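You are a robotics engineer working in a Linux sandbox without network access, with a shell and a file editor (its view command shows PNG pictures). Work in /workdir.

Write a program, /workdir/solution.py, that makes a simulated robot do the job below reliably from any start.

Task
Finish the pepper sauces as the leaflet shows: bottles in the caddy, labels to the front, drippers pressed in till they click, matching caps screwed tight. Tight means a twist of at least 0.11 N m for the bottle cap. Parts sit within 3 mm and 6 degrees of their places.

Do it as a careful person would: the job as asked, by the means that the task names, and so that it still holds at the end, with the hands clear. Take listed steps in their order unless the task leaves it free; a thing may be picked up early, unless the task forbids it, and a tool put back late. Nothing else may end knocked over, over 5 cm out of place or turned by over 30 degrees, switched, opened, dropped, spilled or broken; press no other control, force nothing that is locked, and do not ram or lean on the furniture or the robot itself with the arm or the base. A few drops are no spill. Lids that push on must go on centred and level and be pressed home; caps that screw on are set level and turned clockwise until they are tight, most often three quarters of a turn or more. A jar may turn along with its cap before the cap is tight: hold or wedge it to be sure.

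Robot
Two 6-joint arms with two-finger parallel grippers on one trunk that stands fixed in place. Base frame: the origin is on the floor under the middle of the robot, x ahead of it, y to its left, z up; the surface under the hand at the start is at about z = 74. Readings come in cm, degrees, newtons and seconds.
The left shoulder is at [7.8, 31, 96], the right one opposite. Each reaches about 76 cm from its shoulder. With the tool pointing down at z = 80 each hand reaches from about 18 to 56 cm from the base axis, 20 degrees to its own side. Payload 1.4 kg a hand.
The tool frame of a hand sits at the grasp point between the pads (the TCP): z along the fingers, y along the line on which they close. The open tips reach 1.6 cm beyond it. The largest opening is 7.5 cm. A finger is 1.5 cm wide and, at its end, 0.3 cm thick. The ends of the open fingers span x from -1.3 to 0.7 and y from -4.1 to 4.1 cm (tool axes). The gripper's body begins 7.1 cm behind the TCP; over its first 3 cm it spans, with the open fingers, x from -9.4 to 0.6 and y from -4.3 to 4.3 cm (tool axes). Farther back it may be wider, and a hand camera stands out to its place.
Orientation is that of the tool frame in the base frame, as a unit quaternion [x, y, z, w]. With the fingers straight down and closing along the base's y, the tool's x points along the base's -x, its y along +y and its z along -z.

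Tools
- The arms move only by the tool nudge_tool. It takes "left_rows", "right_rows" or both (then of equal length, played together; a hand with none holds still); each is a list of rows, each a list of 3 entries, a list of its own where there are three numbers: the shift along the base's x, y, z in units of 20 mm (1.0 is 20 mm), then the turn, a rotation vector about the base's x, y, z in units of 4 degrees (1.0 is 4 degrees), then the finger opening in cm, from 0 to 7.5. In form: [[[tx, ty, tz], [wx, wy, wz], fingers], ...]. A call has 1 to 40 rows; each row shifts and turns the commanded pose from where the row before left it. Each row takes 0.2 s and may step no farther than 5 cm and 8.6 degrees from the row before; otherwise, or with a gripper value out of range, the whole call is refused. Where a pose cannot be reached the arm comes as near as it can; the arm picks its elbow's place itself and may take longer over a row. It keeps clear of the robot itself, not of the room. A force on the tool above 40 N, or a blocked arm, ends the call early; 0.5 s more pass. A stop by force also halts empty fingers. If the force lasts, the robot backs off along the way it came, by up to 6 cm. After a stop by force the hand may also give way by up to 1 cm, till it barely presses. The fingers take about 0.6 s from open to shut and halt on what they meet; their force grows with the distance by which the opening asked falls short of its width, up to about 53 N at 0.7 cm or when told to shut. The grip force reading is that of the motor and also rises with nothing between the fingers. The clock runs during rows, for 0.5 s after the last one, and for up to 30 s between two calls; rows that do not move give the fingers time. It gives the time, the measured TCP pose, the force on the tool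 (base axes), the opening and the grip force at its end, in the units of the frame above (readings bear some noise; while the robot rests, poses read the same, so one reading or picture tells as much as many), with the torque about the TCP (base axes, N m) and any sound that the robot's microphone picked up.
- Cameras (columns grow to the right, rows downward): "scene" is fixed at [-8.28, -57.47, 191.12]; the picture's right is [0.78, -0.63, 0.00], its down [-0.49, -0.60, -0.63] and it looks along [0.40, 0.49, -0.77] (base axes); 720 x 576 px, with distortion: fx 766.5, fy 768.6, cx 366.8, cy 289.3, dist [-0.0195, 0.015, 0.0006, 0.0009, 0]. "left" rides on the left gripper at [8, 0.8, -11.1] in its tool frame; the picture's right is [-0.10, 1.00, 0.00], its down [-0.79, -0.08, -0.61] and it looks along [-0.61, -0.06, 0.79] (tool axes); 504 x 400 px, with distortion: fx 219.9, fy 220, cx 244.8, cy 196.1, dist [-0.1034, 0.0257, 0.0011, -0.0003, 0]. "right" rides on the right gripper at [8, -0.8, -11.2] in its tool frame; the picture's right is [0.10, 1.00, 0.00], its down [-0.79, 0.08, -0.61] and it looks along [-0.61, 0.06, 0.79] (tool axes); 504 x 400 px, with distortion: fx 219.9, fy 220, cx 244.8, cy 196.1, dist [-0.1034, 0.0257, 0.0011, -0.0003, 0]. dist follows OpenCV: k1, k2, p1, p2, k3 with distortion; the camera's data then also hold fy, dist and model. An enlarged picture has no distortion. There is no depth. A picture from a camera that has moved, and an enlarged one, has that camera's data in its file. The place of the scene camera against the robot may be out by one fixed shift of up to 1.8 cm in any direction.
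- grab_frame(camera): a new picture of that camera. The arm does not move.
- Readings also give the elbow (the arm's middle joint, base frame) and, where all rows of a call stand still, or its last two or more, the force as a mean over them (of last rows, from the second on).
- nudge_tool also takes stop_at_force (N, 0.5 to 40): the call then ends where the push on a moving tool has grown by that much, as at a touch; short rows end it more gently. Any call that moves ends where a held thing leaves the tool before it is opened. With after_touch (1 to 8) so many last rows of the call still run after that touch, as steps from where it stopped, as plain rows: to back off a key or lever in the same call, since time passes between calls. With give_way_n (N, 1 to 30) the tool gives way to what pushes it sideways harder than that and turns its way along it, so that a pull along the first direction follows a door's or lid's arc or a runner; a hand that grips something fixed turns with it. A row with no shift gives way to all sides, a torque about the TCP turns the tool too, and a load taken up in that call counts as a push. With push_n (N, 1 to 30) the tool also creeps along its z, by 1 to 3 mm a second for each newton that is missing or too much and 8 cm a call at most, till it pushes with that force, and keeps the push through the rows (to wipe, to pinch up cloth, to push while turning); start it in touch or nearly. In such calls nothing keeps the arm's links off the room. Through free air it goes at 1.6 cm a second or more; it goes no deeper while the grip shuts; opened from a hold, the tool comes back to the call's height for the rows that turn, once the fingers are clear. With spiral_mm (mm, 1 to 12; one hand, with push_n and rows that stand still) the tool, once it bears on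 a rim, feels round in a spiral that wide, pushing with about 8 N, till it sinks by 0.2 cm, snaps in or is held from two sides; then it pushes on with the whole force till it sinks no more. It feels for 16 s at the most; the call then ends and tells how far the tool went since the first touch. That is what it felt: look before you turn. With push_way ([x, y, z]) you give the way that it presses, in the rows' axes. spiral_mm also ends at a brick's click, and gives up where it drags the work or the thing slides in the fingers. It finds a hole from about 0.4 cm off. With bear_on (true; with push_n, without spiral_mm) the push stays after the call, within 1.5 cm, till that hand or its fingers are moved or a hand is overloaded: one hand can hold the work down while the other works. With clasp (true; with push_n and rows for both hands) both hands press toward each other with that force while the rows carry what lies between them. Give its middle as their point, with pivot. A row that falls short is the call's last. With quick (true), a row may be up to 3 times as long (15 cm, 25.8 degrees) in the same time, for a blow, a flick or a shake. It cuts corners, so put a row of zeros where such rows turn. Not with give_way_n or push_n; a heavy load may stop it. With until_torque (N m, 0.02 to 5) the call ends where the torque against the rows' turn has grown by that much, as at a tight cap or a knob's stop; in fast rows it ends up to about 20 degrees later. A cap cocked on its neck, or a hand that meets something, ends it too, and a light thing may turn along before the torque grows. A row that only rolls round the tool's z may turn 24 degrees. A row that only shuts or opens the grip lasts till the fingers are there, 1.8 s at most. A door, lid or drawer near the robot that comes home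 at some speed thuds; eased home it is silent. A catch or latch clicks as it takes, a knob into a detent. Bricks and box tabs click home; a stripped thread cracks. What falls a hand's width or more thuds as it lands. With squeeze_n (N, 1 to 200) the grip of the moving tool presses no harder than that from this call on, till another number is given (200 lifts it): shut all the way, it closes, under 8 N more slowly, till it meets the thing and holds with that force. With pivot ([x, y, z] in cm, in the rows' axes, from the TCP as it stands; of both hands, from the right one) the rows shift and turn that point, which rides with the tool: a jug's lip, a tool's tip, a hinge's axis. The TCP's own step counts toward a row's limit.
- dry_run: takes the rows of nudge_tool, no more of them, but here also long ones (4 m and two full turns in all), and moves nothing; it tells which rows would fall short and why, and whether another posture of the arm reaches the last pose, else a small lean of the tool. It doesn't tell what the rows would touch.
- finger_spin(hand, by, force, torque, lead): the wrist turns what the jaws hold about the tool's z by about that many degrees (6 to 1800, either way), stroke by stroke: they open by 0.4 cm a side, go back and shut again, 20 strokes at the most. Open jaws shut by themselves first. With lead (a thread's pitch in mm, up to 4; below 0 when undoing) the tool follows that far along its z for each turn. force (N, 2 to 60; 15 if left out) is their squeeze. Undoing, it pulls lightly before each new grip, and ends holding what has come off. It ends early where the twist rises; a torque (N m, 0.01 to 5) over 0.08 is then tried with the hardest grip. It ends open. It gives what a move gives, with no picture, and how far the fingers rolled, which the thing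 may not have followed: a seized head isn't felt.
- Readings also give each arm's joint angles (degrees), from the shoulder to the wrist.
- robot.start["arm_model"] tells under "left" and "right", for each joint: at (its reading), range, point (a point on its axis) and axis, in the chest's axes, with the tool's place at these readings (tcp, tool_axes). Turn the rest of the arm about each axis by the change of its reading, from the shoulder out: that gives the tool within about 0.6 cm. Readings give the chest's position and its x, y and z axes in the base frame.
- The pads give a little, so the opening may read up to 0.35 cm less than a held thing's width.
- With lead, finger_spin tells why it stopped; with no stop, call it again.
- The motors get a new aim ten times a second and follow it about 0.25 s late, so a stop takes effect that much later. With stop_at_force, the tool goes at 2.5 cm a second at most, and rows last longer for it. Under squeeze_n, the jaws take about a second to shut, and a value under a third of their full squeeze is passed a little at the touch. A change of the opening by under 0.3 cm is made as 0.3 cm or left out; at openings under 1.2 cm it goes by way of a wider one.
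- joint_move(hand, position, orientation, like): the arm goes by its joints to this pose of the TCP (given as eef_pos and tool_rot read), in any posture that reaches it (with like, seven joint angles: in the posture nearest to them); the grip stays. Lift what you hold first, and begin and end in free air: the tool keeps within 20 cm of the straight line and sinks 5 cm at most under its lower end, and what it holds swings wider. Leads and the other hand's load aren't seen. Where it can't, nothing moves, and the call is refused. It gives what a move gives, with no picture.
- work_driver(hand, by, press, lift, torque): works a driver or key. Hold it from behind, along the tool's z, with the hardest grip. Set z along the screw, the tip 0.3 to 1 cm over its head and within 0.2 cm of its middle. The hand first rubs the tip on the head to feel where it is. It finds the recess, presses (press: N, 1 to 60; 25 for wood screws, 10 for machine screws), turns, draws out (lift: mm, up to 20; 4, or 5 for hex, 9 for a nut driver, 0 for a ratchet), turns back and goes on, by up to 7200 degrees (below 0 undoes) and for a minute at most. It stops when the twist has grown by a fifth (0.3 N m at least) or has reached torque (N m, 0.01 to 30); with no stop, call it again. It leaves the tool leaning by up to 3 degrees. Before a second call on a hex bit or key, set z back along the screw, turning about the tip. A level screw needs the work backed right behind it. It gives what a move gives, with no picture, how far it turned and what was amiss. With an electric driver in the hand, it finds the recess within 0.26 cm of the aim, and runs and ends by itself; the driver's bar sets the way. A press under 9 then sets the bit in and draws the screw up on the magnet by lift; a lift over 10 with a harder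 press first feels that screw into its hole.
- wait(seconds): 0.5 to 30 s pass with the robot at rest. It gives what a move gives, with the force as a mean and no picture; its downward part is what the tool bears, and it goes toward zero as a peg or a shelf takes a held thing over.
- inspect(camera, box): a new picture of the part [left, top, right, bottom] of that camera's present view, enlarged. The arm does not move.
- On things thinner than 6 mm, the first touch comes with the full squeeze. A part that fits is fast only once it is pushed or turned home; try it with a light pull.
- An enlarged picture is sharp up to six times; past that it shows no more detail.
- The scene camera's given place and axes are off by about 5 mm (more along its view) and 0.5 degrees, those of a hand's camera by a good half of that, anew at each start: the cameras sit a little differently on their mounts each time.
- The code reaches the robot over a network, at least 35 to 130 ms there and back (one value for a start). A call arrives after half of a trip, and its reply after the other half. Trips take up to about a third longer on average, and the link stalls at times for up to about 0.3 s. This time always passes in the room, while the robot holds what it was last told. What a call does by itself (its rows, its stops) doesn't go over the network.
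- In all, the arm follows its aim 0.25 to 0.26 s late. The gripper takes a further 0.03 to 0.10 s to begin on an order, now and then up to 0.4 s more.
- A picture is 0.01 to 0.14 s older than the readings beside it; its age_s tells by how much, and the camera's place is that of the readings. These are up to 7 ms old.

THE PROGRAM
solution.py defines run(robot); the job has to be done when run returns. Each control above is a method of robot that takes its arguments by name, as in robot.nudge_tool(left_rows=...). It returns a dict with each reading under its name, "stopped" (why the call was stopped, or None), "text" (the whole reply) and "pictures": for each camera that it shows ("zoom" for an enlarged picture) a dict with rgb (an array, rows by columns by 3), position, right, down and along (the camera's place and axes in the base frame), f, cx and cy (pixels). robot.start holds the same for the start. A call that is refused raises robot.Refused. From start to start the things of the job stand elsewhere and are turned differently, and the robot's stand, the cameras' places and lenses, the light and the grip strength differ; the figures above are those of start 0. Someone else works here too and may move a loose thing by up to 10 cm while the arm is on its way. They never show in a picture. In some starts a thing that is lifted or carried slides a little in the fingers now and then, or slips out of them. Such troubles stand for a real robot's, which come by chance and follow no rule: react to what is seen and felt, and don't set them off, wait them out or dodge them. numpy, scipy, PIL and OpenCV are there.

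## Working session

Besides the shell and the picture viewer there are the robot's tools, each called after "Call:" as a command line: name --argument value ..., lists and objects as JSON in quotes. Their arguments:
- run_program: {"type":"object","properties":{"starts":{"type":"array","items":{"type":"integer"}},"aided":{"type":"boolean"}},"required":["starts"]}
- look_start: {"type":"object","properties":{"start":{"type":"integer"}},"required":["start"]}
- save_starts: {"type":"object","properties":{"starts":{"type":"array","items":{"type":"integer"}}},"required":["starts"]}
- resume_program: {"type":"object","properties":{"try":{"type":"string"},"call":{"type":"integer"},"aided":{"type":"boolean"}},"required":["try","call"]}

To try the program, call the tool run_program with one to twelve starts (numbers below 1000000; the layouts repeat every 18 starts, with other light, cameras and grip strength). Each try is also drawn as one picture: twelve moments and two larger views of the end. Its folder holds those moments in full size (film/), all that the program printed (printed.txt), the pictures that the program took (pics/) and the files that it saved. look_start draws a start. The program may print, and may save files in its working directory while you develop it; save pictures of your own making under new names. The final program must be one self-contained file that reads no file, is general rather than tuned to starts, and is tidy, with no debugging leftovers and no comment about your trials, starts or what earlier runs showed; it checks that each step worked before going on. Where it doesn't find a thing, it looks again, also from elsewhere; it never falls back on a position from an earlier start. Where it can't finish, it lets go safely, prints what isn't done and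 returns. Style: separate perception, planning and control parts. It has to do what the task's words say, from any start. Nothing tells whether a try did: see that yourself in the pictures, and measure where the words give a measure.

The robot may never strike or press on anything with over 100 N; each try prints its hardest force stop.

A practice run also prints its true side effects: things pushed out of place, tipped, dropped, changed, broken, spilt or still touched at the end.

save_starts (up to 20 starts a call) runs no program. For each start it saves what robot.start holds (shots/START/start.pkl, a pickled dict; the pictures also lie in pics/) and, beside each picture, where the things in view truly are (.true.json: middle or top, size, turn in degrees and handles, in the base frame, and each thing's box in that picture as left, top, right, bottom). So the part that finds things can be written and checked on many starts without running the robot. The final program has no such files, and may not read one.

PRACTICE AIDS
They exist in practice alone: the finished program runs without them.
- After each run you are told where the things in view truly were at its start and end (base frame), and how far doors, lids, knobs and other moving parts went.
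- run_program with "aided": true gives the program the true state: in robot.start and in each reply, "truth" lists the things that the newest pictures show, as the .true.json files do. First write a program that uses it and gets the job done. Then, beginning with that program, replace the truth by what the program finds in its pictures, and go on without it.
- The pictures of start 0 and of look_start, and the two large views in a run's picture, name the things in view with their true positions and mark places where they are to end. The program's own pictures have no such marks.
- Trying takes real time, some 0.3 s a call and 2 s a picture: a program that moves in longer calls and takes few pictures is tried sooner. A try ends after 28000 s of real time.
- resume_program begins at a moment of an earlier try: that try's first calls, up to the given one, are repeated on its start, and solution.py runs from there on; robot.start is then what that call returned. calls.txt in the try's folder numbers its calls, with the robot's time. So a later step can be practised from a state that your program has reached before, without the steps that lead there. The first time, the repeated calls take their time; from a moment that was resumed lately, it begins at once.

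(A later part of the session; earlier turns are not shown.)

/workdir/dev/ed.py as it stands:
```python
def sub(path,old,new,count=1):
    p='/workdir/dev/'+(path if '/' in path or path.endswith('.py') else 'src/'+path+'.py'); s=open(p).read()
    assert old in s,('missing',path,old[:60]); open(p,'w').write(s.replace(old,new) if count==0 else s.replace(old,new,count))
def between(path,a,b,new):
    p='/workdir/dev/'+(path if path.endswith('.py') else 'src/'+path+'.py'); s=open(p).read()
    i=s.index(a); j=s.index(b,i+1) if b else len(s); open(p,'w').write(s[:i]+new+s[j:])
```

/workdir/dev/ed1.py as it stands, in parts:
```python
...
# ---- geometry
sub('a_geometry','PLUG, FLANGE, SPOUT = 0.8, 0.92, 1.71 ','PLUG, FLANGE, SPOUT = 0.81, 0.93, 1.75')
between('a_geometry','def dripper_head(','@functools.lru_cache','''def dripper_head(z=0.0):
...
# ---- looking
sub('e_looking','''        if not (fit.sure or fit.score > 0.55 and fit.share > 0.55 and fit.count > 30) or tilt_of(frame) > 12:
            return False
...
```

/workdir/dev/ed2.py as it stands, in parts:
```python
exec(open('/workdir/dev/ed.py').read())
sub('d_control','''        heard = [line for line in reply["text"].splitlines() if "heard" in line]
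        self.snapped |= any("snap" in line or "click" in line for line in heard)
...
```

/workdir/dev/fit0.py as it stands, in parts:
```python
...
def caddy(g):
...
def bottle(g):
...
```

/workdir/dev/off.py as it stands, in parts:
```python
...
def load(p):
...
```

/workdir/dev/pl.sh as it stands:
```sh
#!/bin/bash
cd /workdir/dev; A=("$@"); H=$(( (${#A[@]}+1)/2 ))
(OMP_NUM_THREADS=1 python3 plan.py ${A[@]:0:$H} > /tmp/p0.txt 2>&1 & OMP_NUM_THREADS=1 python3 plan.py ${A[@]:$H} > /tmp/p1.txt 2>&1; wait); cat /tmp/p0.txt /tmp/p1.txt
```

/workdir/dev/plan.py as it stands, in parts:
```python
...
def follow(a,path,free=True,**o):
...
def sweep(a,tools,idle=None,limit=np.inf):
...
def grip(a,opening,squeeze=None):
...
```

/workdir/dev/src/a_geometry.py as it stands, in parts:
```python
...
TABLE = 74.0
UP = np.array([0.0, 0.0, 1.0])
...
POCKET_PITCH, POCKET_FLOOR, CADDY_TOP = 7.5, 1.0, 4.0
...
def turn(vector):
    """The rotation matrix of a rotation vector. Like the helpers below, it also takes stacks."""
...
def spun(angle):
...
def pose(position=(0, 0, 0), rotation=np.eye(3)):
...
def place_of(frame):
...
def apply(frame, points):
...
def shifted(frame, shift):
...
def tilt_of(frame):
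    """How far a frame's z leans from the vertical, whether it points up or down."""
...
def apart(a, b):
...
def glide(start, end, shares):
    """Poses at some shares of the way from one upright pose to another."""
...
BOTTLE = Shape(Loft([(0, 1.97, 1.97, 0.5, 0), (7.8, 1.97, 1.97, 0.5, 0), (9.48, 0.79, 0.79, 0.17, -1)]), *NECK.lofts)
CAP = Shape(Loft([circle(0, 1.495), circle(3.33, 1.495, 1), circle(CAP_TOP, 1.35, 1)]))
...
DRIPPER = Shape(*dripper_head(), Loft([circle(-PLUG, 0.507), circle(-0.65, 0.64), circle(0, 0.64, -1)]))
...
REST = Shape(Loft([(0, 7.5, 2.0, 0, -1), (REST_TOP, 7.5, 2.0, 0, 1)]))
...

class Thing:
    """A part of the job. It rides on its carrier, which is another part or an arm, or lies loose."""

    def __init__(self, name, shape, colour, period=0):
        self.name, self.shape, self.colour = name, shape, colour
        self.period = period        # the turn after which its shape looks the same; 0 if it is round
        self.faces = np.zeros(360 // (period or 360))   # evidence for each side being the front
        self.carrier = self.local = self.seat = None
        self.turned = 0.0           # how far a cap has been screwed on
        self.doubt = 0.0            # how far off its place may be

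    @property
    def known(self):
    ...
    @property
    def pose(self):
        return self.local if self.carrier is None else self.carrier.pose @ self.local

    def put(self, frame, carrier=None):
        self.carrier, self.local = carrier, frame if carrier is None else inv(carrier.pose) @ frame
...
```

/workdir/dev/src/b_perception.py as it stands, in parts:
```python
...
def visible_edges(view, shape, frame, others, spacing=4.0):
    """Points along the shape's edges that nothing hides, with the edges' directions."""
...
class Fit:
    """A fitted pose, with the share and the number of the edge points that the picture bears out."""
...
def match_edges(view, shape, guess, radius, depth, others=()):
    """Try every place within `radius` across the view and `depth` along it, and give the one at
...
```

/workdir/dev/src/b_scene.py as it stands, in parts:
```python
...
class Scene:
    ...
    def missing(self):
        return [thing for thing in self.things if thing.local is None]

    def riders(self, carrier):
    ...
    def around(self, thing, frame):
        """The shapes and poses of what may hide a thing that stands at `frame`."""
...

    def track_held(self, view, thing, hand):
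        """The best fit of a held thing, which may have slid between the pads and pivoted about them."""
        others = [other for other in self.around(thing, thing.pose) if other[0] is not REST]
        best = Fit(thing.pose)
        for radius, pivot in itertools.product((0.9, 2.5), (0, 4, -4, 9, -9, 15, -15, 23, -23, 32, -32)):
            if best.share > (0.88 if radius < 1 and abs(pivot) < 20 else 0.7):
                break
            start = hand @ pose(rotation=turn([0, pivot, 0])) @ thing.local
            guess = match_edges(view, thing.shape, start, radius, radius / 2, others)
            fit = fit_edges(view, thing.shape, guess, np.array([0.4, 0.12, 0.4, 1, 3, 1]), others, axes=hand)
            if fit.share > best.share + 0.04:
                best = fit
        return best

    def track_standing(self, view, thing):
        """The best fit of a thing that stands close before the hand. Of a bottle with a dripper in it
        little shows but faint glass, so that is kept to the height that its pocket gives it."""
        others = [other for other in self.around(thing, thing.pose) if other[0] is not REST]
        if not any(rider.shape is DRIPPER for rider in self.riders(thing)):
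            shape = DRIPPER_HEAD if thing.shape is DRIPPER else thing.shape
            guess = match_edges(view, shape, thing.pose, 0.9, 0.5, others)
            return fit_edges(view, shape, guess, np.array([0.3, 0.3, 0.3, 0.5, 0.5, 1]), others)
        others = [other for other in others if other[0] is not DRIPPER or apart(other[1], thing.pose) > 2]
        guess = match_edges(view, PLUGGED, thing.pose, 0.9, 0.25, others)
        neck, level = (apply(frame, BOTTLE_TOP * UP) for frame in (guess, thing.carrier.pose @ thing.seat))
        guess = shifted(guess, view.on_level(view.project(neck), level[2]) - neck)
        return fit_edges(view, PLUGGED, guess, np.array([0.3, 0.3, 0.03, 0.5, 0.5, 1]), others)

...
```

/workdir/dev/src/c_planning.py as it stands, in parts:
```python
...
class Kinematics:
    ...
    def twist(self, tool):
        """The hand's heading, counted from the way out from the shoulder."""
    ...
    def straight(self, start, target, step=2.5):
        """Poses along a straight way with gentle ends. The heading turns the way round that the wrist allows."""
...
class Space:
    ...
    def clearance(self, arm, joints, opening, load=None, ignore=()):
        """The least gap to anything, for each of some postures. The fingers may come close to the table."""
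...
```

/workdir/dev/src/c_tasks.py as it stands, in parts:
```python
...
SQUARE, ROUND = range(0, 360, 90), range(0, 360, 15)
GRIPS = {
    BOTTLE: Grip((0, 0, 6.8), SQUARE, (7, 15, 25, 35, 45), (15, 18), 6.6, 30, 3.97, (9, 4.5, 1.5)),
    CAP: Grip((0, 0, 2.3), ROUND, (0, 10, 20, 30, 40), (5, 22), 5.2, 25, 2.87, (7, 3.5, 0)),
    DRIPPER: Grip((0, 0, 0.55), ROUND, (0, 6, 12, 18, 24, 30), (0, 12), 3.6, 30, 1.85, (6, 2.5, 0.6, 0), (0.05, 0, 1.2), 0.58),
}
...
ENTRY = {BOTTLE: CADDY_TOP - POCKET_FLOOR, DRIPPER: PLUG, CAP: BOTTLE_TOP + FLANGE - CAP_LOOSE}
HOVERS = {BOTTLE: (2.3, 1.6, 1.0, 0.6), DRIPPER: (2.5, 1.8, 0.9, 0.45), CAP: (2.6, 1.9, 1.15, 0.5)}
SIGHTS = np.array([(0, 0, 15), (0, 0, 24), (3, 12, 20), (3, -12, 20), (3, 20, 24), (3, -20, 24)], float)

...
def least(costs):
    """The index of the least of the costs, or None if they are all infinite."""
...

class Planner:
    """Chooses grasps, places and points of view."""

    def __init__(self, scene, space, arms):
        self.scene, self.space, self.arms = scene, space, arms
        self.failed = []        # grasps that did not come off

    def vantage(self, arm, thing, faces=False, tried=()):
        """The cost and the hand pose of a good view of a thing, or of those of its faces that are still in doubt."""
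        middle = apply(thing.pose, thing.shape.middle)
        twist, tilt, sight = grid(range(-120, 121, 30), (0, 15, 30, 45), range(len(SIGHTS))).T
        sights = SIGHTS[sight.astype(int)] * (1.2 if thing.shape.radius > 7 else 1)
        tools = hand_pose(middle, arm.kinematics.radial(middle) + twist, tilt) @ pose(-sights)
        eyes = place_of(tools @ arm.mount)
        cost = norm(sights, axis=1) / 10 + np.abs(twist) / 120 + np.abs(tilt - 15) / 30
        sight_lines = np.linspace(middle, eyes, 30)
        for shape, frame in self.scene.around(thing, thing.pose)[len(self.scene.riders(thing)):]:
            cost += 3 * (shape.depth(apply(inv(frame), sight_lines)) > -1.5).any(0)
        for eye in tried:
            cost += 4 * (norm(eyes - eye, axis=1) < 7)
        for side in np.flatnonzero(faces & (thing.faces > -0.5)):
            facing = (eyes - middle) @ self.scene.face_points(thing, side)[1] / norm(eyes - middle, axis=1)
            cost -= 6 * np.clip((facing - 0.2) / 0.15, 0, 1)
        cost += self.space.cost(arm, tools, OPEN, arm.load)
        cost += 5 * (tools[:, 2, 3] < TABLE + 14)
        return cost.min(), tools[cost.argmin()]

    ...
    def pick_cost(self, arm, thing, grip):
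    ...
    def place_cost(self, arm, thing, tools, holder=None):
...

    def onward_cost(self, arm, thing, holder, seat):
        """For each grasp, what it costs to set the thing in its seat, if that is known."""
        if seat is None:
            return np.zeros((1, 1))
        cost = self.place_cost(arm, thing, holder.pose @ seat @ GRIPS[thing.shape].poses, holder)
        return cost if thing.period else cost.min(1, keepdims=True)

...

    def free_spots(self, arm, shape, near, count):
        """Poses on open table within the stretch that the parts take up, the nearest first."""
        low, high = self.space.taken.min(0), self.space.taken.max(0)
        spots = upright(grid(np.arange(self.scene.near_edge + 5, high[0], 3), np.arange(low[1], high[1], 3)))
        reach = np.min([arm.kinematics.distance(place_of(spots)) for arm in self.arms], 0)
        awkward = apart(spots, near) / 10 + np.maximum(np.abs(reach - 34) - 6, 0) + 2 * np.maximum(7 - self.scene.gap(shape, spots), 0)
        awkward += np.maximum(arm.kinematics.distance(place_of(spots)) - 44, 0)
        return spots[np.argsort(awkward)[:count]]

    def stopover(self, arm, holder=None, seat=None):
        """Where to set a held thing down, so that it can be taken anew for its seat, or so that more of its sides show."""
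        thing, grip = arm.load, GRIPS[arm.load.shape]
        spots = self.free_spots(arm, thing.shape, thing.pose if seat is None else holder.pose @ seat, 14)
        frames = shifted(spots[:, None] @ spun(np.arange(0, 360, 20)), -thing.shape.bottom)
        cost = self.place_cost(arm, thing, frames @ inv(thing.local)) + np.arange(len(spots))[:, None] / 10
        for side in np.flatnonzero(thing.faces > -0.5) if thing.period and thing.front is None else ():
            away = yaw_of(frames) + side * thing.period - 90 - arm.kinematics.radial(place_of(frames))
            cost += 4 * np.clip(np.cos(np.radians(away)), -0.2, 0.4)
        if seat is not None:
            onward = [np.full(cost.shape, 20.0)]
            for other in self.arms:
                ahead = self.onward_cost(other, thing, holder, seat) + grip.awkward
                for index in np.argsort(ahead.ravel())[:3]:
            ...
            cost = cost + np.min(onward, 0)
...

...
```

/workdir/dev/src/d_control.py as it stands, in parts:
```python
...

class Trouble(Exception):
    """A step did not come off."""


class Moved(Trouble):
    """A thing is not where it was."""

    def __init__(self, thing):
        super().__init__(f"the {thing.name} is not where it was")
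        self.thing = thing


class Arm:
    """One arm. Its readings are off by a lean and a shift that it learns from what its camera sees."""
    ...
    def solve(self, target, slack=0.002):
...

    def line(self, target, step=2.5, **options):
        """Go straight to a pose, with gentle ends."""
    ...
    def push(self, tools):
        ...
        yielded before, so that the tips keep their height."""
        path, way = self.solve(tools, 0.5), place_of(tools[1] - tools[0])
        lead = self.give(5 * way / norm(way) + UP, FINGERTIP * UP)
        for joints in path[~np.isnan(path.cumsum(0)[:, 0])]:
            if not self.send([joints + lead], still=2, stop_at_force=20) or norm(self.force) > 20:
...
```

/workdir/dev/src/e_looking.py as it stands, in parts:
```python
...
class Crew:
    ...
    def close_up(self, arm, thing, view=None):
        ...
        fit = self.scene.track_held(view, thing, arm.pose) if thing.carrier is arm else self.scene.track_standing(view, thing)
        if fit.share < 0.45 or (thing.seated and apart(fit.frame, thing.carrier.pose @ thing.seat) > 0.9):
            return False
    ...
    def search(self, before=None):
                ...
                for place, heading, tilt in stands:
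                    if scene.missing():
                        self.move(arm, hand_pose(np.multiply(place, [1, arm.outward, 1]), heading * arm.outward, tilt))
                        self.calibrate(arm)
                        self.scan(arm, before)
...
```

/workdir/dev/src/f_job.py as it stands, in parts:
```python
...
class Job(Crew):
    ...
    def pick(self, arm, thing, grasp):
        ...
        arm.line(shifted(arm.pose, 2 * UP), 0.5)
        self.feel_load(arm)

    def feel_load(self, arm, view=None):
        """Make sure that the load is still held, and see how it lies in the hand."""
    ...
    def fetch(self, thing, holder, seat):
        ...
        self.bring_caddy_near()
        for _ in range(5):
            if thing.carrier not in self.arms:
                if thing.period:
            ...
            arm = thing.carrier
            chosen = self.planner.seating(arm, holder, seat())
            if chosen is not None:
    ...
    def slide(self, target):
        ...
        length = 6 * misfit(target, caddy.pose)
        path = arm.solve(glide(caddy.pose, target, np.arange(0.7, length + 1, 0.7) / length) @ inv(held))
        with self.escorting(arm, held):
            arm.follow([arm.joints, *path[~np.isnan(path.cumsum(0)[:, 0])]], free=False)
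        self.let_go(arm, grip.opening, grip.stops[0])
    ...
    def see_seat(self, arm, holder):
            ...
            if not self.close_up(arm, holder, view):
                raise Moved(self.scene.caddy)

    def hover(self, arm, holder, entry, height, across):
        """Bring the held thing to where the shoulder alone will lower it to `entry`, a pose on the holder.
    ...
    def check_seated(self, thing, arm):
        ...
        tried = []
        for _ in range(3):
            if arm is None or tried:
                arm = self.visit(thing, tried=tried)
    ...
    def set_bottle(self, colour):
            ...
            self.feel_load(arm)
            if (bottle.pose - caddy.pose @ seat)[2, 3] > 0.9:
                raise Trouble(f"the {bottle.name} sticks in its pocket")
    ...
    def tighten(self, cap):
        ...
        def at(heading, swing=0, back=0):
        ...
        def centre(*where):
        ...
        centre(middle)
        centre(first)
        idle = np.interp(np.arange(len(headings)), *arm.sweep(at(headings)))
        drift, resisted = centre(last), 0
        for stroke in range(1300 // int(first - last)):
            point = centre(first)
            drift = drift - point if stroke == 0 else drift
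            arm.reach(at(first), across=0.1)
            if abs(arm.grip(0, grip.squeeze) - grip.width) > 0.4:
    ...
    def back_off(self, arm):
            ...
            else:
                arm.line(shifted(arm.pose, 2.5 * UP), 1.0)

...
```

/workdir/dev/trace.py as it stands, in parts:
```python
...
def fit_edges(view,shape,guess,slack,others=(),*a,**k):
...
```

View /tmp/m.png

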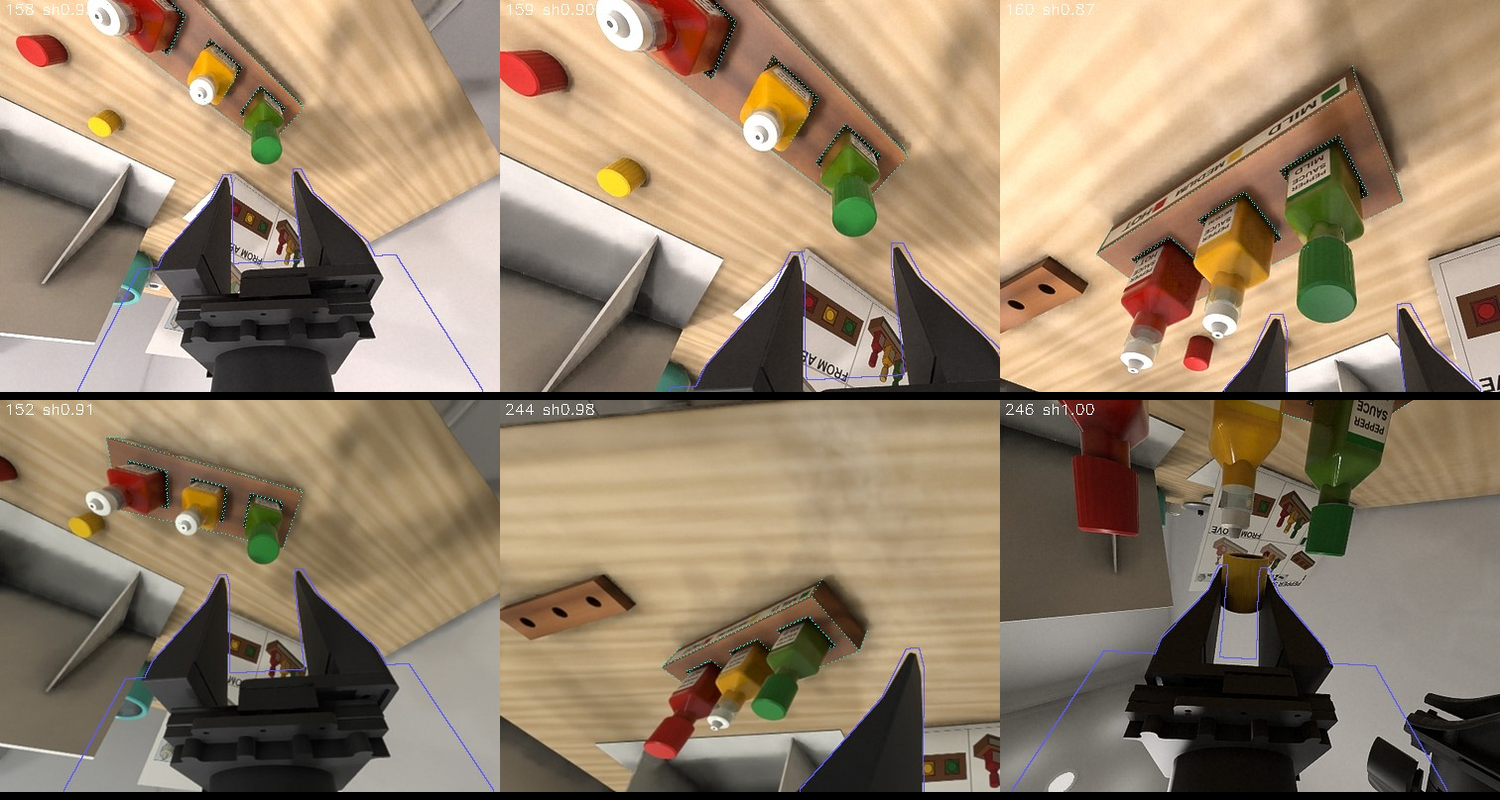

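```bash
cd /workdir/dev; cat > /tmp/e.py <<'EOF'
exec(open('/workdir/dev/ed.py').read())
# exceptions to the top
between('d_control','class Trouble(Exception):','class Arm:','')
sub('a_geometry','''class Thing:''','''class Trouble(Exception):
    """A step did not come off."""


class Moved(Trouble):
    """A thing is not where it was."""

    def __init__(self, thing):
        super().__init__(f"the {thing.name} is not where it was")
        self.thing = thing


class Thing:''')
sub('a_geometry','''    def pose(self):
        return self.local if''','''    def pose(self):
        if self.local is None:
            raise Trouble(f"the {self.name} has not been found")
        return self.local if''')
sub('a_geometry','''        self.doubt = 0.0            # how far off its place may be
''','''        self.doubt = 0.0            # how far off its place may be
        self.sought = 0             # how many searches for it have come to nothing
''')
sub('b_scene','''        return [thing for thing in self.things if thing.local is None]''','''        return [thing for thing in self.things if thing.local is None and thing.sought < 2]''')
sub('e_looking','''        if scene.missing():
            raise Trouble("not found: " + ", ".join(thing.name for thing in scene.missing()))
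''','''        missing = scene.missing()
        for thing in missing:
            thing.sought += 1
        if missing:
            raise Trouble("not found: " + ", ".join(thing.name for thing in missing))
''')
between('b_scene','    def track_held(','    def track_standing(','''    def track_held(self, view, thing, hand):
        """The best fit of a held thing, which may have slid between the pads and pivoted about them.
        While it is all but hidden, it is taken to lie as it did."""
        others = [other for other in self.around(thing, thing.pose) if other[0] is not REST]
        if len(visible_edges(view, thing.shape, thing.pose, others)[0]) < 50:
            return Fit(thing.pose, 0.5)
        slack = np.array([0.4, 0.12, 0.4, 1, 3, 1])
        best = fit_edges(view, thing.shape, thing.pose, slack, others, axes=hand)
        for radius, pivot in itertools.product((0.9, 2.5), (0, 4, -4, 9, -9, 15, -15, 23, -23, 32, -32)):
            start = hand @ pose(rotation=turn([0, pivot, 0])) @ thing.local
            fit = fit_edges(view, thing.shape, match_edges(view, thing.shape, start, radius, radius / 2, others), slack, others, axes=hand)
            if fit.share > best.share + 0.04 * bool(pivot) and fit.count > max(0.7 * best.count, 30):
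                best = fit
            if best.share > (0.88 if radius < 1 and abs(pivot) < 20 else 0.7):
                break
        return best

''')
sub('b_scene','''            guess = match_edges(view, shape, thing.pose, 0.9, 0.5, others)
            return fit_edges(view, shape, guess, np.array([0.3, 0.3, 0.3, 0.5, 0.5, 1]), others)
''','''            fits = []
            for across, depth in ((0.9, 0.5), (1.6, 1.4)):
                guess = match_edges(view, shape, thing.pose, across, depth, others)
                fits.append(fit_edges(view, shape, guess, np.array([0.3, 0.3, 0.3, 0.5, 0.5, 1]), others))
                if fits[0].share > 0.7:
                    break
            return fits[-1] if fits[-1].share > fits[0].share + 0.1 else fits[0]
''')
sub('e_looking','''        if fit.share < 0.45 or (thing.seated and apart(fit.frame, thing.carrier.pose @ thing.seat) > 0.9):''',
'''        if fit.share < 0.45 or (thing.seated and apart(fit.frame, thing.carrier.pose @ thing.seat) > (1.6 if fit.share > 0.8 else 0.9)):''')
# tighten
sub('f_job','''        centre(first)
        idle = np.interp(np.arange(len(headings)), *arm.sweep(at(headings)))
        drift, resisted = centre(last), 0
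        for stroke in range(1300 // int(first - last)):
            point = centre(first)
            drift = drift - point if stroke == 0 else drift
''','''        start = centre(first)
        idle = np.interp(np.arange(len(headings)), *arm.sweep(at(headings)))
        end, resisted = centre(last), 0
        for stroke in range(1300 // int(first - last)):
            cap.put(start, cap.carrier)     # the readings' error turns with the wrist, so the cap seems to move along a stroke
            start = centre(first)
            drift = place_of(end - start) if stroke == 0 else drift
''')
sub('f_job','''                raise Moved(self.scene.caddy)
            return apply(cap.pose, grip.point)
''','''                raise Moved(self.scene.caddy)
            return cap.pose
''')
sub('f_job','''            self.feel_load(arm)
            if (bottle.pose - caddy.pose @ seat)[2, 3] > 0.9:''','''            if (bottle.pose - caddy.pose @ seat)[2, 3] > 0.9:''')
# venture
sub('d_control','''    def line(self, target, step=2.5, **options):''','''    def within_reach(self, tools):
        """Joints for the poses along a way, as far as the arm can follow it."""
        path = self.solve(tools, 0.5)
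        return path[~np.isnan(path.cumsum(0)[:, 0])]

    def lift(self, height):
        self.follow([self.joints, *self.within_reach(self.kinematics.straight(self.pose, shifted(self.pose, height * UP), 1.0))])

    def line(self, target, step=2.5, **options):''')
sub('d_control','''        path, way = self.solve(tools, 0.5), place_of(tools[1] - tools[0])
''','''        way = place_of(tools[1] - tools[0])
''')
sub('d_control','''        for joints in path[~np.isnan(path.cumsum(0)[:, 0])]:''','''        for joints in self.within_reach(tools):''')
sub('f_job','''        path = arm.solve(glide(caddy.pose, target, np.arange(0.7, length + 1, 0.7) / length) @ inv(held))
''','''        path = arm.within_reach(glide(caddy.pose, target, np.arange(0.7, length + 1, 0.7) / length) @ inv(held))
''')
sub('f_job','''[arm.joints, *path[~np.isnan(path.cumsum(0)[:, 0])]]''','''[arm.joints, *path]''')
sub('f_job','''        for _ in range(3):
            if self.space.clearance(arm, arm.joints[None]''','''        if arm.load is not None and arm.load.shape is BOTTLE:     # it may be in a pocket
            arm.lift(max(TABLE + CADDY_TOP + GRIPS[BOTTLE].point[2] + 1.5 - arm.pose[2, 3], 0))
        for _ in range(3):
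            if self.space.clearance(arm, arm.joints[None]''')
sub('f_job','''                arm.line(shifted(arm.pose, 2.5 * UP), 1.0)''','''                arm.lift(2.5)''')
EOF
python3 /tmp/e.py; cd /workdir; python3 dev/ent.py 'runs/033*' dripper cap bottle | cut -c1-200 | head -90; grep -n "held" runs/033_start127/log.txt | tail -12 | cut -c1-200; cat dev/plan.py
```

```text
bottle 7 121 l True [-0.13 -0.17] [ 0.02 -0.06  1.61] 2.1 -0.58 5
bottle 7 124 l True [0.04 0.04] [-0.06  0.08  1.81] 2.6 -0.17 3
bottle 7 128 l True [ 0.03 -0.11] [-0.15 -0.04  1.19] 2.7 -0.95 3
bottle 12 120 r True [ 0.01 -0.11] [-0.01 -0.11  1.77] 1.8 -0.28 3
bottle 12 125 r True [0.01 0.02] [-0.06  0.11  1.83] 1.6 -0.28 3
bottle 13 120 r False [ 0.1  -0.07] [-0.22 -0.06  2.98] 1.8 0.8 4
bottle 13 120 r False [-0.03 -0.03] [-0.21 -0.06  2.97] 1.6 0.93 6
bottle 13 120 r False [-0.01 -0.01] [ 0.17 -0.06  3.02] 0.9 0.89 9
bottle 13 120 r False [-0.03 -0.14] [ 0.16 -0.17  3.03] 1.3 0.94 12
bottle 14 122 l True [-0.04 -0.01] [-0.06 -0.06  1.89] 1.7 0.0 3
bottle 14 126 l True [0.08 0.  ] [-0.08 -0.    1.93] 2.4 -0.07 3
bottle 15 120 l True [ 0.06 -0.02] [-0.18 -0.07  2.01] 2.9 -0.09 4
bottle 15 121 l True [-0.17 -0.12] [-0.13 -0.05  1.8 ] 1.6 -0.23 5
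bottle 15 124 l True [ 0.   -0.12] [ 0.1  -0.13  1.83] 2.6 -0.17 3
bottle 15 124 l True [-0.1  -0.04] [-0.11 -0.04  1.63] 2.3 -0.3 3
bottle 15 126 l True [ 0.1  -0.03] [ 0.03 -0.06  1.6 ] 1.3 -0.41 4
bottle 15 128 l True [ 0.05 -0.09] [-0.05 -0.03  1.84] 2.0 -0.19 3
bottle 15 130 l True [-0.06  0.08] [-0.06  0.01  1.76] 2.4 -0.26 3
bottle 15 130 l True [0.03 0.03] [-0.06  0.06  1.85] 2.4 -0.13 3
bottle 16 120 l False [-0.89  0.16] [-1.44  0.13  3.  ] 0.5 0.78 5
bottle 16 121 l True [-0.02 -0.06] [0.14 0.08 1.79] 2.9 -0.27 3
bottle 16 123 l True [-0.07 -0.03] [ 0.1  -0.02  2.14] 1.8 0.09 3
bottle 16 123 l True [0.01 0.03] [0.09 0.05 0.91] 2.7 -1.06 4
bottle 16 123 l True [-0.11  0.05] [-0.03  0.11  1.94] 3.4 0.0 3
bottle 17 120 r False [ 0.04 -0.09] [-0.12 -0.13  3.  ] 1.6 0.96 3
bottle 17 120 r False [ 0.   -0.08] [-0.29 -0.08  3.03] 2.5 1.02 6
bottle 17 120 r False [ 0.07 -0.07] [-0.24 -0.09  3.02] 3.1 0.92 8
bottle 17 120 r False [-0.3  -0.13] [-0.29 -0.12  2.98] 2.4 0.81 11
bottle 18 120 r False [-0.07 -0.05] [-0.31 -0.06  2.95] 1.7 0.85 4
bottle 18 120 r False [-0.37 -0.04] [-0.88 -0.04  2.99] 1.2 0.97 7
bottle 18 120 r True [ 0.06 -0.06] [0.06 0.06 2.05] 1.0 0.02 10
bottle 25 122 l True [ 0.   -0.03] [ 0.1  -0.05  1.92] 1.5 0.0 4
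bottle 25 125 r True [-0.02 -0.01] [-0.08  0.09  1.96] 2.4 -0.03 3
bottle 25 125 l True [-0.05 -0.08] [-0.19 -0.07  2.01] 2.8 0.0 3
bottle 25 126 l True [-0.03  0.  ] [-0.08  0.11  1.89] 2.4 -0.16 3
bottle 25 127 l True [0.2  0.06] [-0.07 -0.04  1.87] 3.0 -0.09 5
bottle 25 131 l True [0.06 0.01] [-0.12 -0.07  1.98] 1.8 -0.07 3
bottle 25 131 l True [-0.04 -0.07] [-0.23 -0.01  1.53] 3.4 -0.57 5
bottle 26 122 l True [-0.04  0.05] [-0.07  0.11  1.93] 2.6 0.02 3
bottle 26 128 r True [0.08 0.08] [-0.25 -0.12  1.93] 2.6 0.02 3
bottle 35 127 l False [-0.2  -0.04] [0.15 0.31 3.27] 0.9 0.52 5
bottle 35 127 l True [-0.06  0.08] [-0.46 -0.13  2.09] 1.4 0.03 8
bottle 35 130 l True [-0.01  0.04] [-0.18 -0.05  1.84] 5.8 0.02 3
bottle 45 131 r True [ 0.12 -0.09] [0.06 0.05 1.98] 1.8 0.05 5
cap 9 121 r True [0.01 0.03] [ 0.02  0.01 -0.03] 0.4 -0.07 4
cap 10 120 r True [ 0.   -0.04] [ 0.11  0.03 -0.14] 1.1 -0.16 3
cap 10 120 r True [ 0.08 -0.02] [ 0.02  0.01 -0.03] 0.6 -0.13 3
cap 10 120 r True [0.03 0.04] [ 0.02  0.04 -0.14] 0.9 -0.19 3
cap 10 123 l True [-0.04 -0.05] [-0.03 -0.07 -0.02] 1.2 -0.13 3
cap 10 124 r True [-0.08  0.  ] [ 0.09  0.01 -0.08] 0.7 -0.1 4
cap 10 125 r True [-0.08 -0.  ] [ 0.06 -0.01 -0.09] 0.5 -0.18 3
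cap 10 126 r True [-0.07  0.06] [-0.02  0.02  0.06] 0.9 0.03 3
cap 10 130 r True [-0.04  0.07] [-0.08 -0.01  0.15] 1.4 0.1 3
cap 10 131 r True [-0.01 -0.01] [-0.08 -0.01  0.14] 0.9 0.09 3
cap 10 131 r True [ 0.09 -0.04] [ 0.02  0.   -0.03] 0.4 -0.08 3
cap 11 125 r True [0.02 0.04] [-0.    0.06 -0.11] 1.0 -0.22 4
cap 20 121 r True [ 0.11 -0.04] [-0.13 -0.01  0.15] 1.2 0.0 3
cap 20 123 r True [-0.07  0.01] [-0.01  0.    0.  ] 1.6 0.0 3
cap 20 128 r True [-0.01 -0.04] [ 0.1   0.1  -0.04] 0.8 -0.08 3
cap 20 130 r True [-0.08 -0.04] [-0.04  0.02  0.07] 0.2 0.05 3
cap 21 123 l True [-0.04 -0.04] [ 0.09 -0.02  0.15] 3.5 0.08 3
cap 21 126 r True [-0.05  0.08] [-0.22 -0.    0.28] 1.4 0.14 3
cap 30 128 r True [-0.01 -0.04] [-0.06 -0.01  0.04] 0.6 0.04 4
cap 30 130 r True [0.01 0.03] [-0.31 -0.01  0.3 ] 0.5 0.16 3
cap 31 124 r True [0.02 0.02] [ 0.14  0.03 -0.11] 0.6 -0.14 3
cap 31 124 r True [-0.03  0.02] [-0.04  0.01  0.04] 0.3 -0.02 3
cap 31 125 r True [-0.08  0.07] [-0.14 -0.01  0.14] 0.5 0.03 3
cap 39 128 r False [ 0.1  -0.05] [ 0.86 -0.03  1.2 ] 11.1 0.5 4
cap 39 128 r False [-0.15 -0.06] [ 0.55 -0.05  2.04] 1.6 0.5 5
cap 40 121 r True [ 0.04 -0.  ] [ 0.49 -0.03  0.04] 2.5 -0.04 3
cap 40 126 r True [0.06 0.09] [-0.04  0.    0.02] 1.1 0.07 4
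cap 40 131 r True [ 0.02 -0.02] [-0.13 -0.01  0.08] 0.6 0.03 3
dripper 0 123 l True [-0.04  0.01] [ 0.01 -0.    0.09] 2.3 0.0 3
dripper 0 124 r True [ 0.03 -0.02] [0.01 0.   0.11] 2.5 0.09 3
dripper 0 124 r True [-0.09 -0.02] [ 0.08 -0.   -0.01] 2.3 0.01 3
dripper 0 125 r True [0.01 0.05] [0.09 0.01 0.01] 2.7 0.07 3
dripper 0 126 r True [-0.04  0.03] [ 0.04 -0.02  0.08] 2.3 0.07 5
dripper 0 130 r True [ 0.02 -0.05] [ 0.01 -0.01  0.12] 2.2 0.09 3
dripper 0 131 r True [ 0.04 -0.06] [ 0.09  0.03 -0.02] 2.2 0.08 3
dripper 1 120 r True [ 0.01 -0.01] [ 0.02 -0.02  0.13] 2.4 0.09 3
dripper 1 120 r True [ 0.07 -0.02] [0.04 0.   0.09] 2.0 0.06 4
dripper 1 120 r True [0.01 0.04] [-0.04 -0.    0.25] 2.8 -0.03 3
dripper 1 121 r True [ 0.03 -0.  ] [ 0.05 -0.    0.04] 2.3 -0.04 3
dripper 1 121 r True [0.07 0.03] [ 0.05 -0.    0.14] 2.0 -0.01 3
dripper 1 123 l True [-0.01 -0.08] [ 0.03 -0.02  0.03] 1.6 0.0 3
dripper 1 123 l True [0.08 0.06] [0.07 0.01 0.02] 1.2 -0.05 3
dripper 1 124 r True [-0.08  0.01] [0.  0.  0.1] 1.0 0.09 3
dripper 1 125 r True [-0.03  0.05] [-0.01  0.    0.13] 1.5 0.04 3
dripper 1 128 l True [-0.   -0.05] [ 0.03 -0.01  0.25] 1.6 0.01 4
dripper 1 130 r True [-0.02 -0.05] [ 0.06  0.   -0.  ] 1.6 0.03 3
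176:[163 328]   v66 close red bottle held True sh 0.90 n 145 moved [-0.09  0.03  0.01] turn [0.  0.6 0.2] tilt 3.3 local [4.05 0.05 5.45]
181:[168 348]   v68 close red bottle held True sh 0.94 n 128 moved [-0.07  0.16 -0.05] turn [-0.4  0.2 -0.3] tilt 1.0 local [4.03 0.01 5.45]
185:[177 365]   v70 close red bottle held True sh 0.90 n 118 moved [-0.16  0.45 -0.03] turn [-0.3  0.3  0.1] tilt 1.5 local [ 4.25 -0.06  5.25]
189:[183 374]   v72 close red bottle held True sh 0.97 n 110 moved [-0.03  0.15 -0.04] turn [ 0.2 -0.1  0.2] tilt 0.4 local [ 4.27 -0.05  5.25]
193:[192 393]   v74 close red bottle held True sh 0.96 n 110 moved [-0.04  0.13 -0.02] turn [-0.2  0.   0. ] tilt 1.0 local [ 4.25 -0.06  5.26]
197:[198 405]   v76 close red bottle held True sh 0.98 n 100 moved [-0.02  0.16 -0.08] turn [-0.1  0.  -0.1] tilt 0.8 local [ 4.24 -0.07  5.26]
202:[210 429]   v78 close red bottle held True sh 0.96 n 100 moved [-0.02  0.24 -0.05] turn [ 0.5 -0.   0.2] tilt 0.9 local [ 4.27 -0.05  5.25]
206:[223 456]   v80 close red bottle held True sh 0.98 n 114 moved [-0.03  0.16 -0.07] turn [-0.1  0.  -0.1] tilt 1.4 local [ 4.24 -0.06  5.26]
211:[235 480]   v82 close red bottle held True sh 0.97 n 105 moved [-0.    0.15 -0.05] turn [-0.  0. -0.] tilt 1.5 local [ 4.25 -0.06  5.25]
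215:[239 488]   v84 close red bottle held True sh 0.98 n 111 moved [-0.05  0.17 -0.07] turn [ 0.1  0.1 -0.1] tilt 0.9 local [ 4.25 -0.06  5.26]
220:[246 503]   v86 close red bottle held True sh 0.98 n 80 moved [-0.04  0.14 -0.06] turn [ 0.   0.  -0.2] tilt 1.4 local [ 4.21 -0.07  5.28]
224:[249 513]   v88 close red bottle held True sh 0.65 n 11 moved [-0.15  3.02  2.02] turn [31.8  6.4 -0.3] tilt 31.9 local [5.32 0.35 1.95]
# offline: run the job's logic with a perfect arm and perfect perception
import sys,time
exec(open('/workdir/dev/off.py').read())
LAY=pickle.load(open('/workdir/dev/lay.pkl','rb'))
EDGE=pickle.load(open('/workdir/dev/edge.pkl','rb'))
LAY[11].append(dict(name='bottle cap',centre=[45,-32,75.7],yaw=0))
class Ref(Exception): pass
class Rob:
    Refused=Ref
    def __init__(s,n): s.start=pickle.load(open('/workdir/shots/%d/start.pkl'%n,'rb'))
def setj(a,j): a.joints=np.array(j); a.read=a.kinematics.forward(a.joints)[0]
def follow(a,path,free=True,**o):
    setj(a,path[-1]); N['moves']+=1; N['rows']+=len(path); return True
def jog(a,step,free=True,**o): setj(a,a.joints+step); return True
def sweep(a,tools,idle=None,limit=np.inf):
    a.run(tools); tight=False
    if idle is not None: N['turn']+=4*len(tools); tight=N['turn']>720
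    if tight: N['turn']=0
    return [len(tools)-1],[0.3*tight]
def grip(a,opening,squeeze=None):
    a.opening=a.width=float(opening)
    if opening==0: a.width=N['want']
    return a.width
Arm.follow,Arm.jog,Arm.sweep,Arm.grip=follow,jog,sweep,grip
def press(a,p): a.snapped=True; return True
def sink(a,d,p):
    for _ in range(4): setj(a,a.joints+a.dip(d/4,p))
Arm.press,Arm.sink=press,sink; Arm.push=lambda a,T:a.run(T)
class V: eye=np.zeros(3)
Arm.relax=lambda a:None; Arm.view=lambda a,*x:V; Arm.calibrate=lambda a:True
def measure(c,arm,thing,*a,**k):
    for r in c.scene.things:
        if r.seated and r.base is thing: r.local=r.seat
    return True
Crew.measure=measure; Crew.close_up=lambda *a,**k:True
def wrapf(cls,name,pre=None,post=None):
    f=getattr(cls,name)
    def g(s,*a,**k):
        if pre: pre(s,*a,**k)
        r=f(s,*a,**k)
        if post: post(s,r,*a,**k)
        return r
    setattr(cls,name,g)
def pre_app(s,arm,thing,grip,grasp):
    N['want']=grip.width; T=thing.pose@grasp
    N['log'].append('%s%s t%.0f w%.0f r%.0f'%(arm.side[0].upper(),''.join(w[0] for w in thing.name.split()),tilt_of(T),arm.kinematics.twist(T),arm.kinematics.distance(place_of(T))) if thing.shape is not DRIPPER else arm.side[0].upper()+'d t%.0f'%tilt_of(T))
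wrapf(Job,'approach',pre_app)
wrapf(Job,'put_down',lambda s,*a:N['log'].append('DOWN'))
wrapf(Job,'slide',None,lambda s,r,T:N['log'].append('SLIDE>%.0f,%.0f,%.0f s%.1f'%(*place_of(T)[:2],yaw_of(T),s.planner.strain(T)) if r else '-'))
def post_st(s,r,cap): N['want']=2.9; N['log'].append(r and '%s%.0ft%d'%(r[0].side[0],r[2][0]-r[2][-1],r[1]) or 'NOSTROKE')
wrapf(Planner,'stroke',None,post_st)
wrapf(Planner,'shove',None,lambda s,r,A,T,tol,ig:tol==0.45 or N['log'].append(r and 'PUSH%s%d>%.2f'%(r[0].side[0],len(r[3]),misfit(s.scene.caddy.pose@r[3][-1],T)) or 'NOPUSH'))
def survey(c):
    sc=c.scene; L=N['lay']; g=lambda n:[t for t in L if n in t['name']]
    P=lambda t:upright(t['centre'],t['yaw'])
    sc.caddy.put(P(g('caddy')[0])); sc.caddy.faces[0]=1
    for col,t in zip(COLOURS,g('sauce bottle')): sc.bottles[col].put(P(t)); sc.bottles[col].faces[0]=1
    for col,t in zip(COLOURS,g('cap')): sc.caps[col].put(P(t))
    d=[t for t in L if t['name']=='dripper']; sc.rest.put(upright(np.mean([t['centre'] for t in d],0),d[0]['yaw']))
    N['log'].append('s%.1f'%c.planner.strain(sc.caddy.pose)); sc.near_edge=min(min(apply(t.pose,t.shape.foot)[:,0].min() for t in sc.loose())-1,EDGE[n%18]+3)
    c.space.fence()
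    for a in c.arms: c.travel(a,a.parking)
Crew.survey=survey
def lay(n):
    import copy
    L=copy.deepcopy(LAY[n%18])
    if n>=18:
        r=np.random.default_rng(n); b=[t for t in L if 'sauce bottle' in t['name']]
        cs=[t['centre'] for t in b]
        for t,k in zip(b,r.permutation(3)): t['yaw']=r.uniform(-180,180); t['centre']=cs[k]
    return L
for n in map(int,sys.argv[1:]):
    N=dict(moves=0,rows=0,turn=0,log=[],lay=lay(n)); t0=time.time(); msgs=[]
    _p=print; print=lambda *a:msgs.append(str(a[-1]))
    try: und=Job(Rob(n%18)).do()
    except Exception as e: und=[1]; msgs.append(repr(e))
    print=_p
    print(n,'OK' if not und else 'FAIL %d'%len(und),'%.0fs'%(time.time()-t0),'|'.join(k if c==1 else '%s*%d'%(k,c) for k,c in((k,len(list(g))) for k,g in itertools.groupby(N['log']))),sorted(set(msgs)),flush=True)
```

```bash
cd /workdir/dev; cat > /tmp/e.py <<'EOF'
exec(open('/workdir/dev/ed.py').read())
sub('c_tasks','''        sight_lines = np.linspace(middle, eyes, 30)
        for shape, frame in self.scene.around(thing, thing.pose)[len(self.scene.riders(thing)):]:
            cost += 3 * (shape.depth(apply(inv(frame), sight_lines)) > -1.5).any(0)
''','''        cost += 3 * screened(middle, eyes, self.scene.around(thing, thing.pose)[len(self.scene.riders(thing)):], 1.5)
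''')
sub('c_tasks','''class Planner:''','''def screened(point, eyes, others, margin):
    """For each of some places of a camera, how many of the other things come within a margin of its line to a point."""
    lines = np.linspace(point, eyes, 30).reshape(30, -1, 3)
    return np.sum([(shape.depth(apply(inv(frame), lines)) > -margin).any(0) for shape, frame in others]
                  + [np.zeros(lines.shape[1])], 0).reshape(eyes.shape[:-1])


class Planner:''')
between('c_tasks','    def onward_cost(','    def free_spots(','''    def seat_cost(self, arm, thing, holder, seat, hold):
        """What it costs to set a thing in its seat with the hand at `hold` on it. The camera should look down on the seat,
        past its neighbours."""
        tools, entry = holder.pose @ seat @ hold, ENTRY[thing.shape] * UP
        neighbours = [(other.shape, other.pose) for other in self.scene.riders(self.scene.caddy) if other is not holder]
        hidden = screened(place_of(holder.pose @ seat).reshape(-1, 3)[0] + entry, place_of(tools @ arm.mount) + entry, neighbours, 0.5)
        flat = np.maximum(tilt_of(tools) - SIGHTED[thing.shape], 0) / 5
        return self.place_cost(arm, thing, tools, holder) + flat ** 2 + 4 * hidden

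    def onward_cost(self, arm, thing, holder, seat):
        """For each grasp, what it costs to set the thing in its seat, if that is known."""
        if seat is None:
            return np.zeros((1, 1))
        cost = self.seat_cost(arm, thing, holder, seat, GRIPS[thing.shape].poses)
        return cost if thing.period else cost.min(1, keepdims=True)

    def detour_cost(self, thing, holder, seat):
        """What it costs to get a thing to its seat by way of a stopover."""
        return 7 + min(self.onward_cost(arm, thing, holder, seat).min() for arm in self.arms)

    def grasp(self, thing, holder, seat):
        """The arm and the grasp that take a thing to its seat, or else to a stopover, with their cost."""
        grip, choices = GRIPS[thing.shape], []
        detour = np.inf if thing.shape is DRIPPER else self.detour_cost(thing, holder, seat)
        for arm in self.arms:
            cost = self.pick_cost(arm, thing, grip) + np.minimum(self.onward_cost(arm, thing, holder, seat), detour)
            if least(cost) is not None:
                choices.append((cost.min(), arm, grip.poses[least(cost)]))
        return min(choices, key=lambda choice: choice[0], default=None)

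    def seating(self, arm, holder, seat, patience):
        """The seat of a held thing, turned to suit the arm if the thing is round; None if a stopover would be better by
        more than `patience`."""
        if seat is None:
            return None
        thing = arm.load
        seats = seat @ spun(np.array([0] if thing.period else ROUND))
        cost = self.seat_cost(arm, thing, holder, seats, inv(thing.local))
        if not cost.min() < self.detour_cost(thing, holder, seat) + patience:
            return None
        return seats[np.argmin(cost + np.abs(arm.kinematics.twist(holder.pose @ seats @ inv(thing.local))) / 90)]

''')
sub('c_tasks','''SIGHTS = np''','''SIGHTED = {BOTTLE: 27, DRIPPER: 15, CAP: 24}    # at a greater tilt of the hand, the camera judges the entry badly
SIGHTS = np''')
sub('c_tasks','''onward = [np.full(cost.shape, 20.0)]''','''onward = [np.full(cost.shape, 40.0)]''')
sub('f_job','''        for _ in range(5):
            if thing.carrier not in self.arms:''','''        for stopovers in range(5):
            if thing.carrier not in self.arms:''')
sub('f_job','''self.planner.seating(arm, holder, seat())''','''self.planner.seating(arm, holder, seat(), 2 + 3 * stopovers)''')
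EOF
python3 /tmp/e.py; ./pl.sh $(seq 0 17) | cut -c1-330; cd ../runs; grep -h "dripper held" 033*/log.txt | awk '{for(i=1;i<=NF;i++) if($i=="n") print $(i+1)}' | sort -n | awk '{a[NR]=$1} END{print a[1],a[2],a[5],a[int(NR/2)],a[NR]}';  grep -h "bottle held" 033*/log.txt | awk '{for(i=1;i<=NF;i++) if($i=="n") print $(i+1)}' | sort -n | awk '{a[NR]=$1} END{print a[1],a[2],a[5],a[10],a[int(NR/2)],a[NR]}'
```

```text
0 OK 37s s44.1|Lc t20 w-30 r55|SLIDE>43,3,-83 s5.0|Lrb t15 w50 r33|Lyb t25 w-5 r50|Lgb t25 w9 r56|Rd t18|Rd t0|Rd t12|Rgc t20 w-85 r46|l132t0|Ryc t20 w-26 r50|l132t10|Rrc t40 w-12 r63|DOWN|Rrc t10 w-57 r35|r132t10|PUSHl15>0.50 []
1 OK 42s s19.4|Rc t20 w-18 r56|SLIDE>41,-6,-77 s0.7|Lyb t15 w41 r43|Lrb t15 w23 r48|DOWN|Rrb t15 w4 r54|Lgb t25 w-45 r55|Rd t0*3|Rrc t10 w29 r49|r132t0|Rgc t30 w-43 r58|l132t0|Ryc t40 w2 r62|DOWN|Ryc t10 w-29 r40|r132t0|PUSHr15>0.07 []
2 OK 31s s6.1|Lc t20 w40 r44|SLIDE>44,0,-72 s3.4|Rrb t15 w54 r52|Lyb t15 w-17 r31|Lgb t15 w-6 r49|Ld t18|Rd t0|Rd t12|Rgc t20 w-84 r33|l132t0|Rrc t30 w-10 r51|r132t10|Ryc t30 w-11 r54|r132t10 []
3 OK 30s s6.7|Lc t20 w44 r37|SLIDE>40,5,-66 s2.9|Lrb t15 w-64 r28|Lyb t7 w-72 r37|Lgb t15 w-102 r43|Ld t18|Rd t12|Rd t0|Rrc t10 w48 r43|r132t10|Rgc t30 w-2 r46|l132t0|Ryc t20 w-15 r49|l132t0 []
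4 OK 35s s0.2|Lyb t15 w96 r17|Lrb t15 w-32 r37|Lgb t25 w-69 r37|Ld t12|Rd t0*2|Rrc t0 w-107 r31|r132t0|Rgc t10 w-95 r32|l132t0|Ryc t30 w-13 r38|l132t0 []
5 OK 40s s35.0|Rc t20 w-52 r51|SLIDE>41,-3,-67 s0.3|Lyb t15 w21 r46|Lrb t15 w-79 r46|DOWN|Lrb t25 w-86 r37|Lgb t25 w-54 r52|Rd t0*3|Rgc t10 w-98 r38|l132t0|Rrc t10 w-76 r50|r132t0|Ryc t30 w-8 r57|r132t0|PUSHl15>0.08 []
6 OK 38s s1.6|Lrb t15 w36 r24|Lyb t7 w-64 r32|Lgb t25 w-28 r45|Rd t18|Rd t0*2|Ryc t10 w81 r28|l132t0|Rrc t10 w-94 r33|r132t10|Rgc t30 w6 r35|l132t0 []
7 OK 35s s24.6|Lc t20 w-25 r53|SLIDE>41,1,62 s5.7|Lrb t15 w64 r36|Lgb t25 w13 r50|Lyb t15 w-13 r51|Rd t0|Ld t24|Rd t12|Rgc t10 w-97 r50|r132t0|Ryc t20 w-8 r54|l132t10|Rrc t30 w-11 r55|l132t0|PUSHl12>0.42 []
8 OK 38s s17.5|Rc t20 w-43 r51|SLIDE>43,-7,-71 s1.3|Rrb t15 w-25 r51|Lyb t15 w-15 r50|DOWN|Lyb t15 w87 r36|Lgb t15 w16 r52|Rd t0*3|Rgc t10 w-79 r45|r132t10|Ryc t10 w8 r51|r132t0|Rrc t30 w-1 r61|r132t0|PUSHl12>0.41 []
9 OK 28s s4.0|Rrb t15 w-59 r43|Lgb t15 w37 r39|Lyb t25 w-41 r49|Rd t0*3|Ryc t10 w6 r41|r132t10|Rgc t10 w-86 r42|r132t10|Rrc t30 w5 r48|r132t10 []
10 OK 34s s3.1|Lrb t15 w-4 r34|Lyb t15 w-7 r36|Lgb t15 w-45 r45|Rd t0|Rd t18|Rd t0|Ryc t10 w-68 r40|l132t0|Rgc t20 w-87 r41|l132t0|Rrc t30 w-8 r51|r132t0 []
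11 OK 30s s21.3|Rc t20 w-63 r53|SLIDE>41,-9,-104 s1.3|Rrb t15 w-20 r47|Lyb t25 w-36 r38|Lgb t15 w-34 r45|Rd t0|Rd t6|Rd t0|Rrc t10 w-12 r39|r132t0|Rgc t10 w-11 r48|r132t10|Ryc t30 w-9 r54|r132t0|PUSHl11>0.22 []
12 OK 31s s12.0|Lc t20 w10 r53|SLIDE>42,-7,-77 s1.0|Rrb t15 w-15 r48|Lgb t15 w-72 r44|Lyb t15 w70 r44|Rd t0*3|Ryc t10 w-8 r36|r132t0|Rgc t10 w-4 r40|l132t10|Rrc t10 w96 r44|r132t0|PUSHl8>0.58 []
13 OK 38s s4.3|Lc t20 w20 r41|SLIDE>39,-0,-95 s1.8|Lrb t15 w-60 r27|Lyb t7 w30 r39|Lgb t15 w-44 r40|Rd t0|Rd t12|Rd t0|Rgc t20 w-28 r38|l132t0|Rrc t10 w-97 r47|r132t0|Ryc t40 w19 r54|DOWN|Ryc t10 w1 r41|r132t0 []
14 OK 44s s14.8|Lc t20 w59 r43|SLIDE>40,3,-56 s1.4|Lrb t15 w-77 r33|Lyb t15 w-33 r35|Lgb t15 w-8 r53|Rd t12*2|Rd t0|Ryc t10 w-10 r53|l132t0|Rgc t20 w-68 r53|l132t0|Rrc t40 w-4 r64|DOWN|Rrc t10 w14 r33|r132t10|PUSHl11>0.17 []
15 OK 38s s4.1|Lgb t15 w-70 r28|Lrb t15 w-47 r36|Lyb t15 w-7 r39|Ld t0*3|Rgc t20 w-95 r34|l132t0|Lrc t20 w-31 r56|l132t10|Lyc t10 w-16 r49|l132t0 []
16 OK 47s s0.0|Lrb t15 w-56 r23|Lyb t15 w15 r38|DOWN|Lyb t15 w92 r29|Lgb t15 w-26 r41|DOWN|Lgb t15 w98 r29|Rd t0*3|Rrc t10 w-93 r32|r132t0|Rgc t30 w-1 r45|l132t0|Ryc t30 w-11 r46|r132t0 []
17 OK 33s s5.3|Lc t20 w67 r50|SLIDE>44,-5,-72 s1.4|Rrb t25 w32 r56|Lyb t15 w33 r33|DOWN|Lyb t15 w31 r31|Lgb t15 w-59 r51|Rd t0*2|Rd t12|Ryc t10 w-28 r44|r132t10|Rrc t10 w-106 r49|r132t0|Rgc t30 w-4 r52|l132t10 []
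130 134 141 185 237
11 80 97 100 155 223
```

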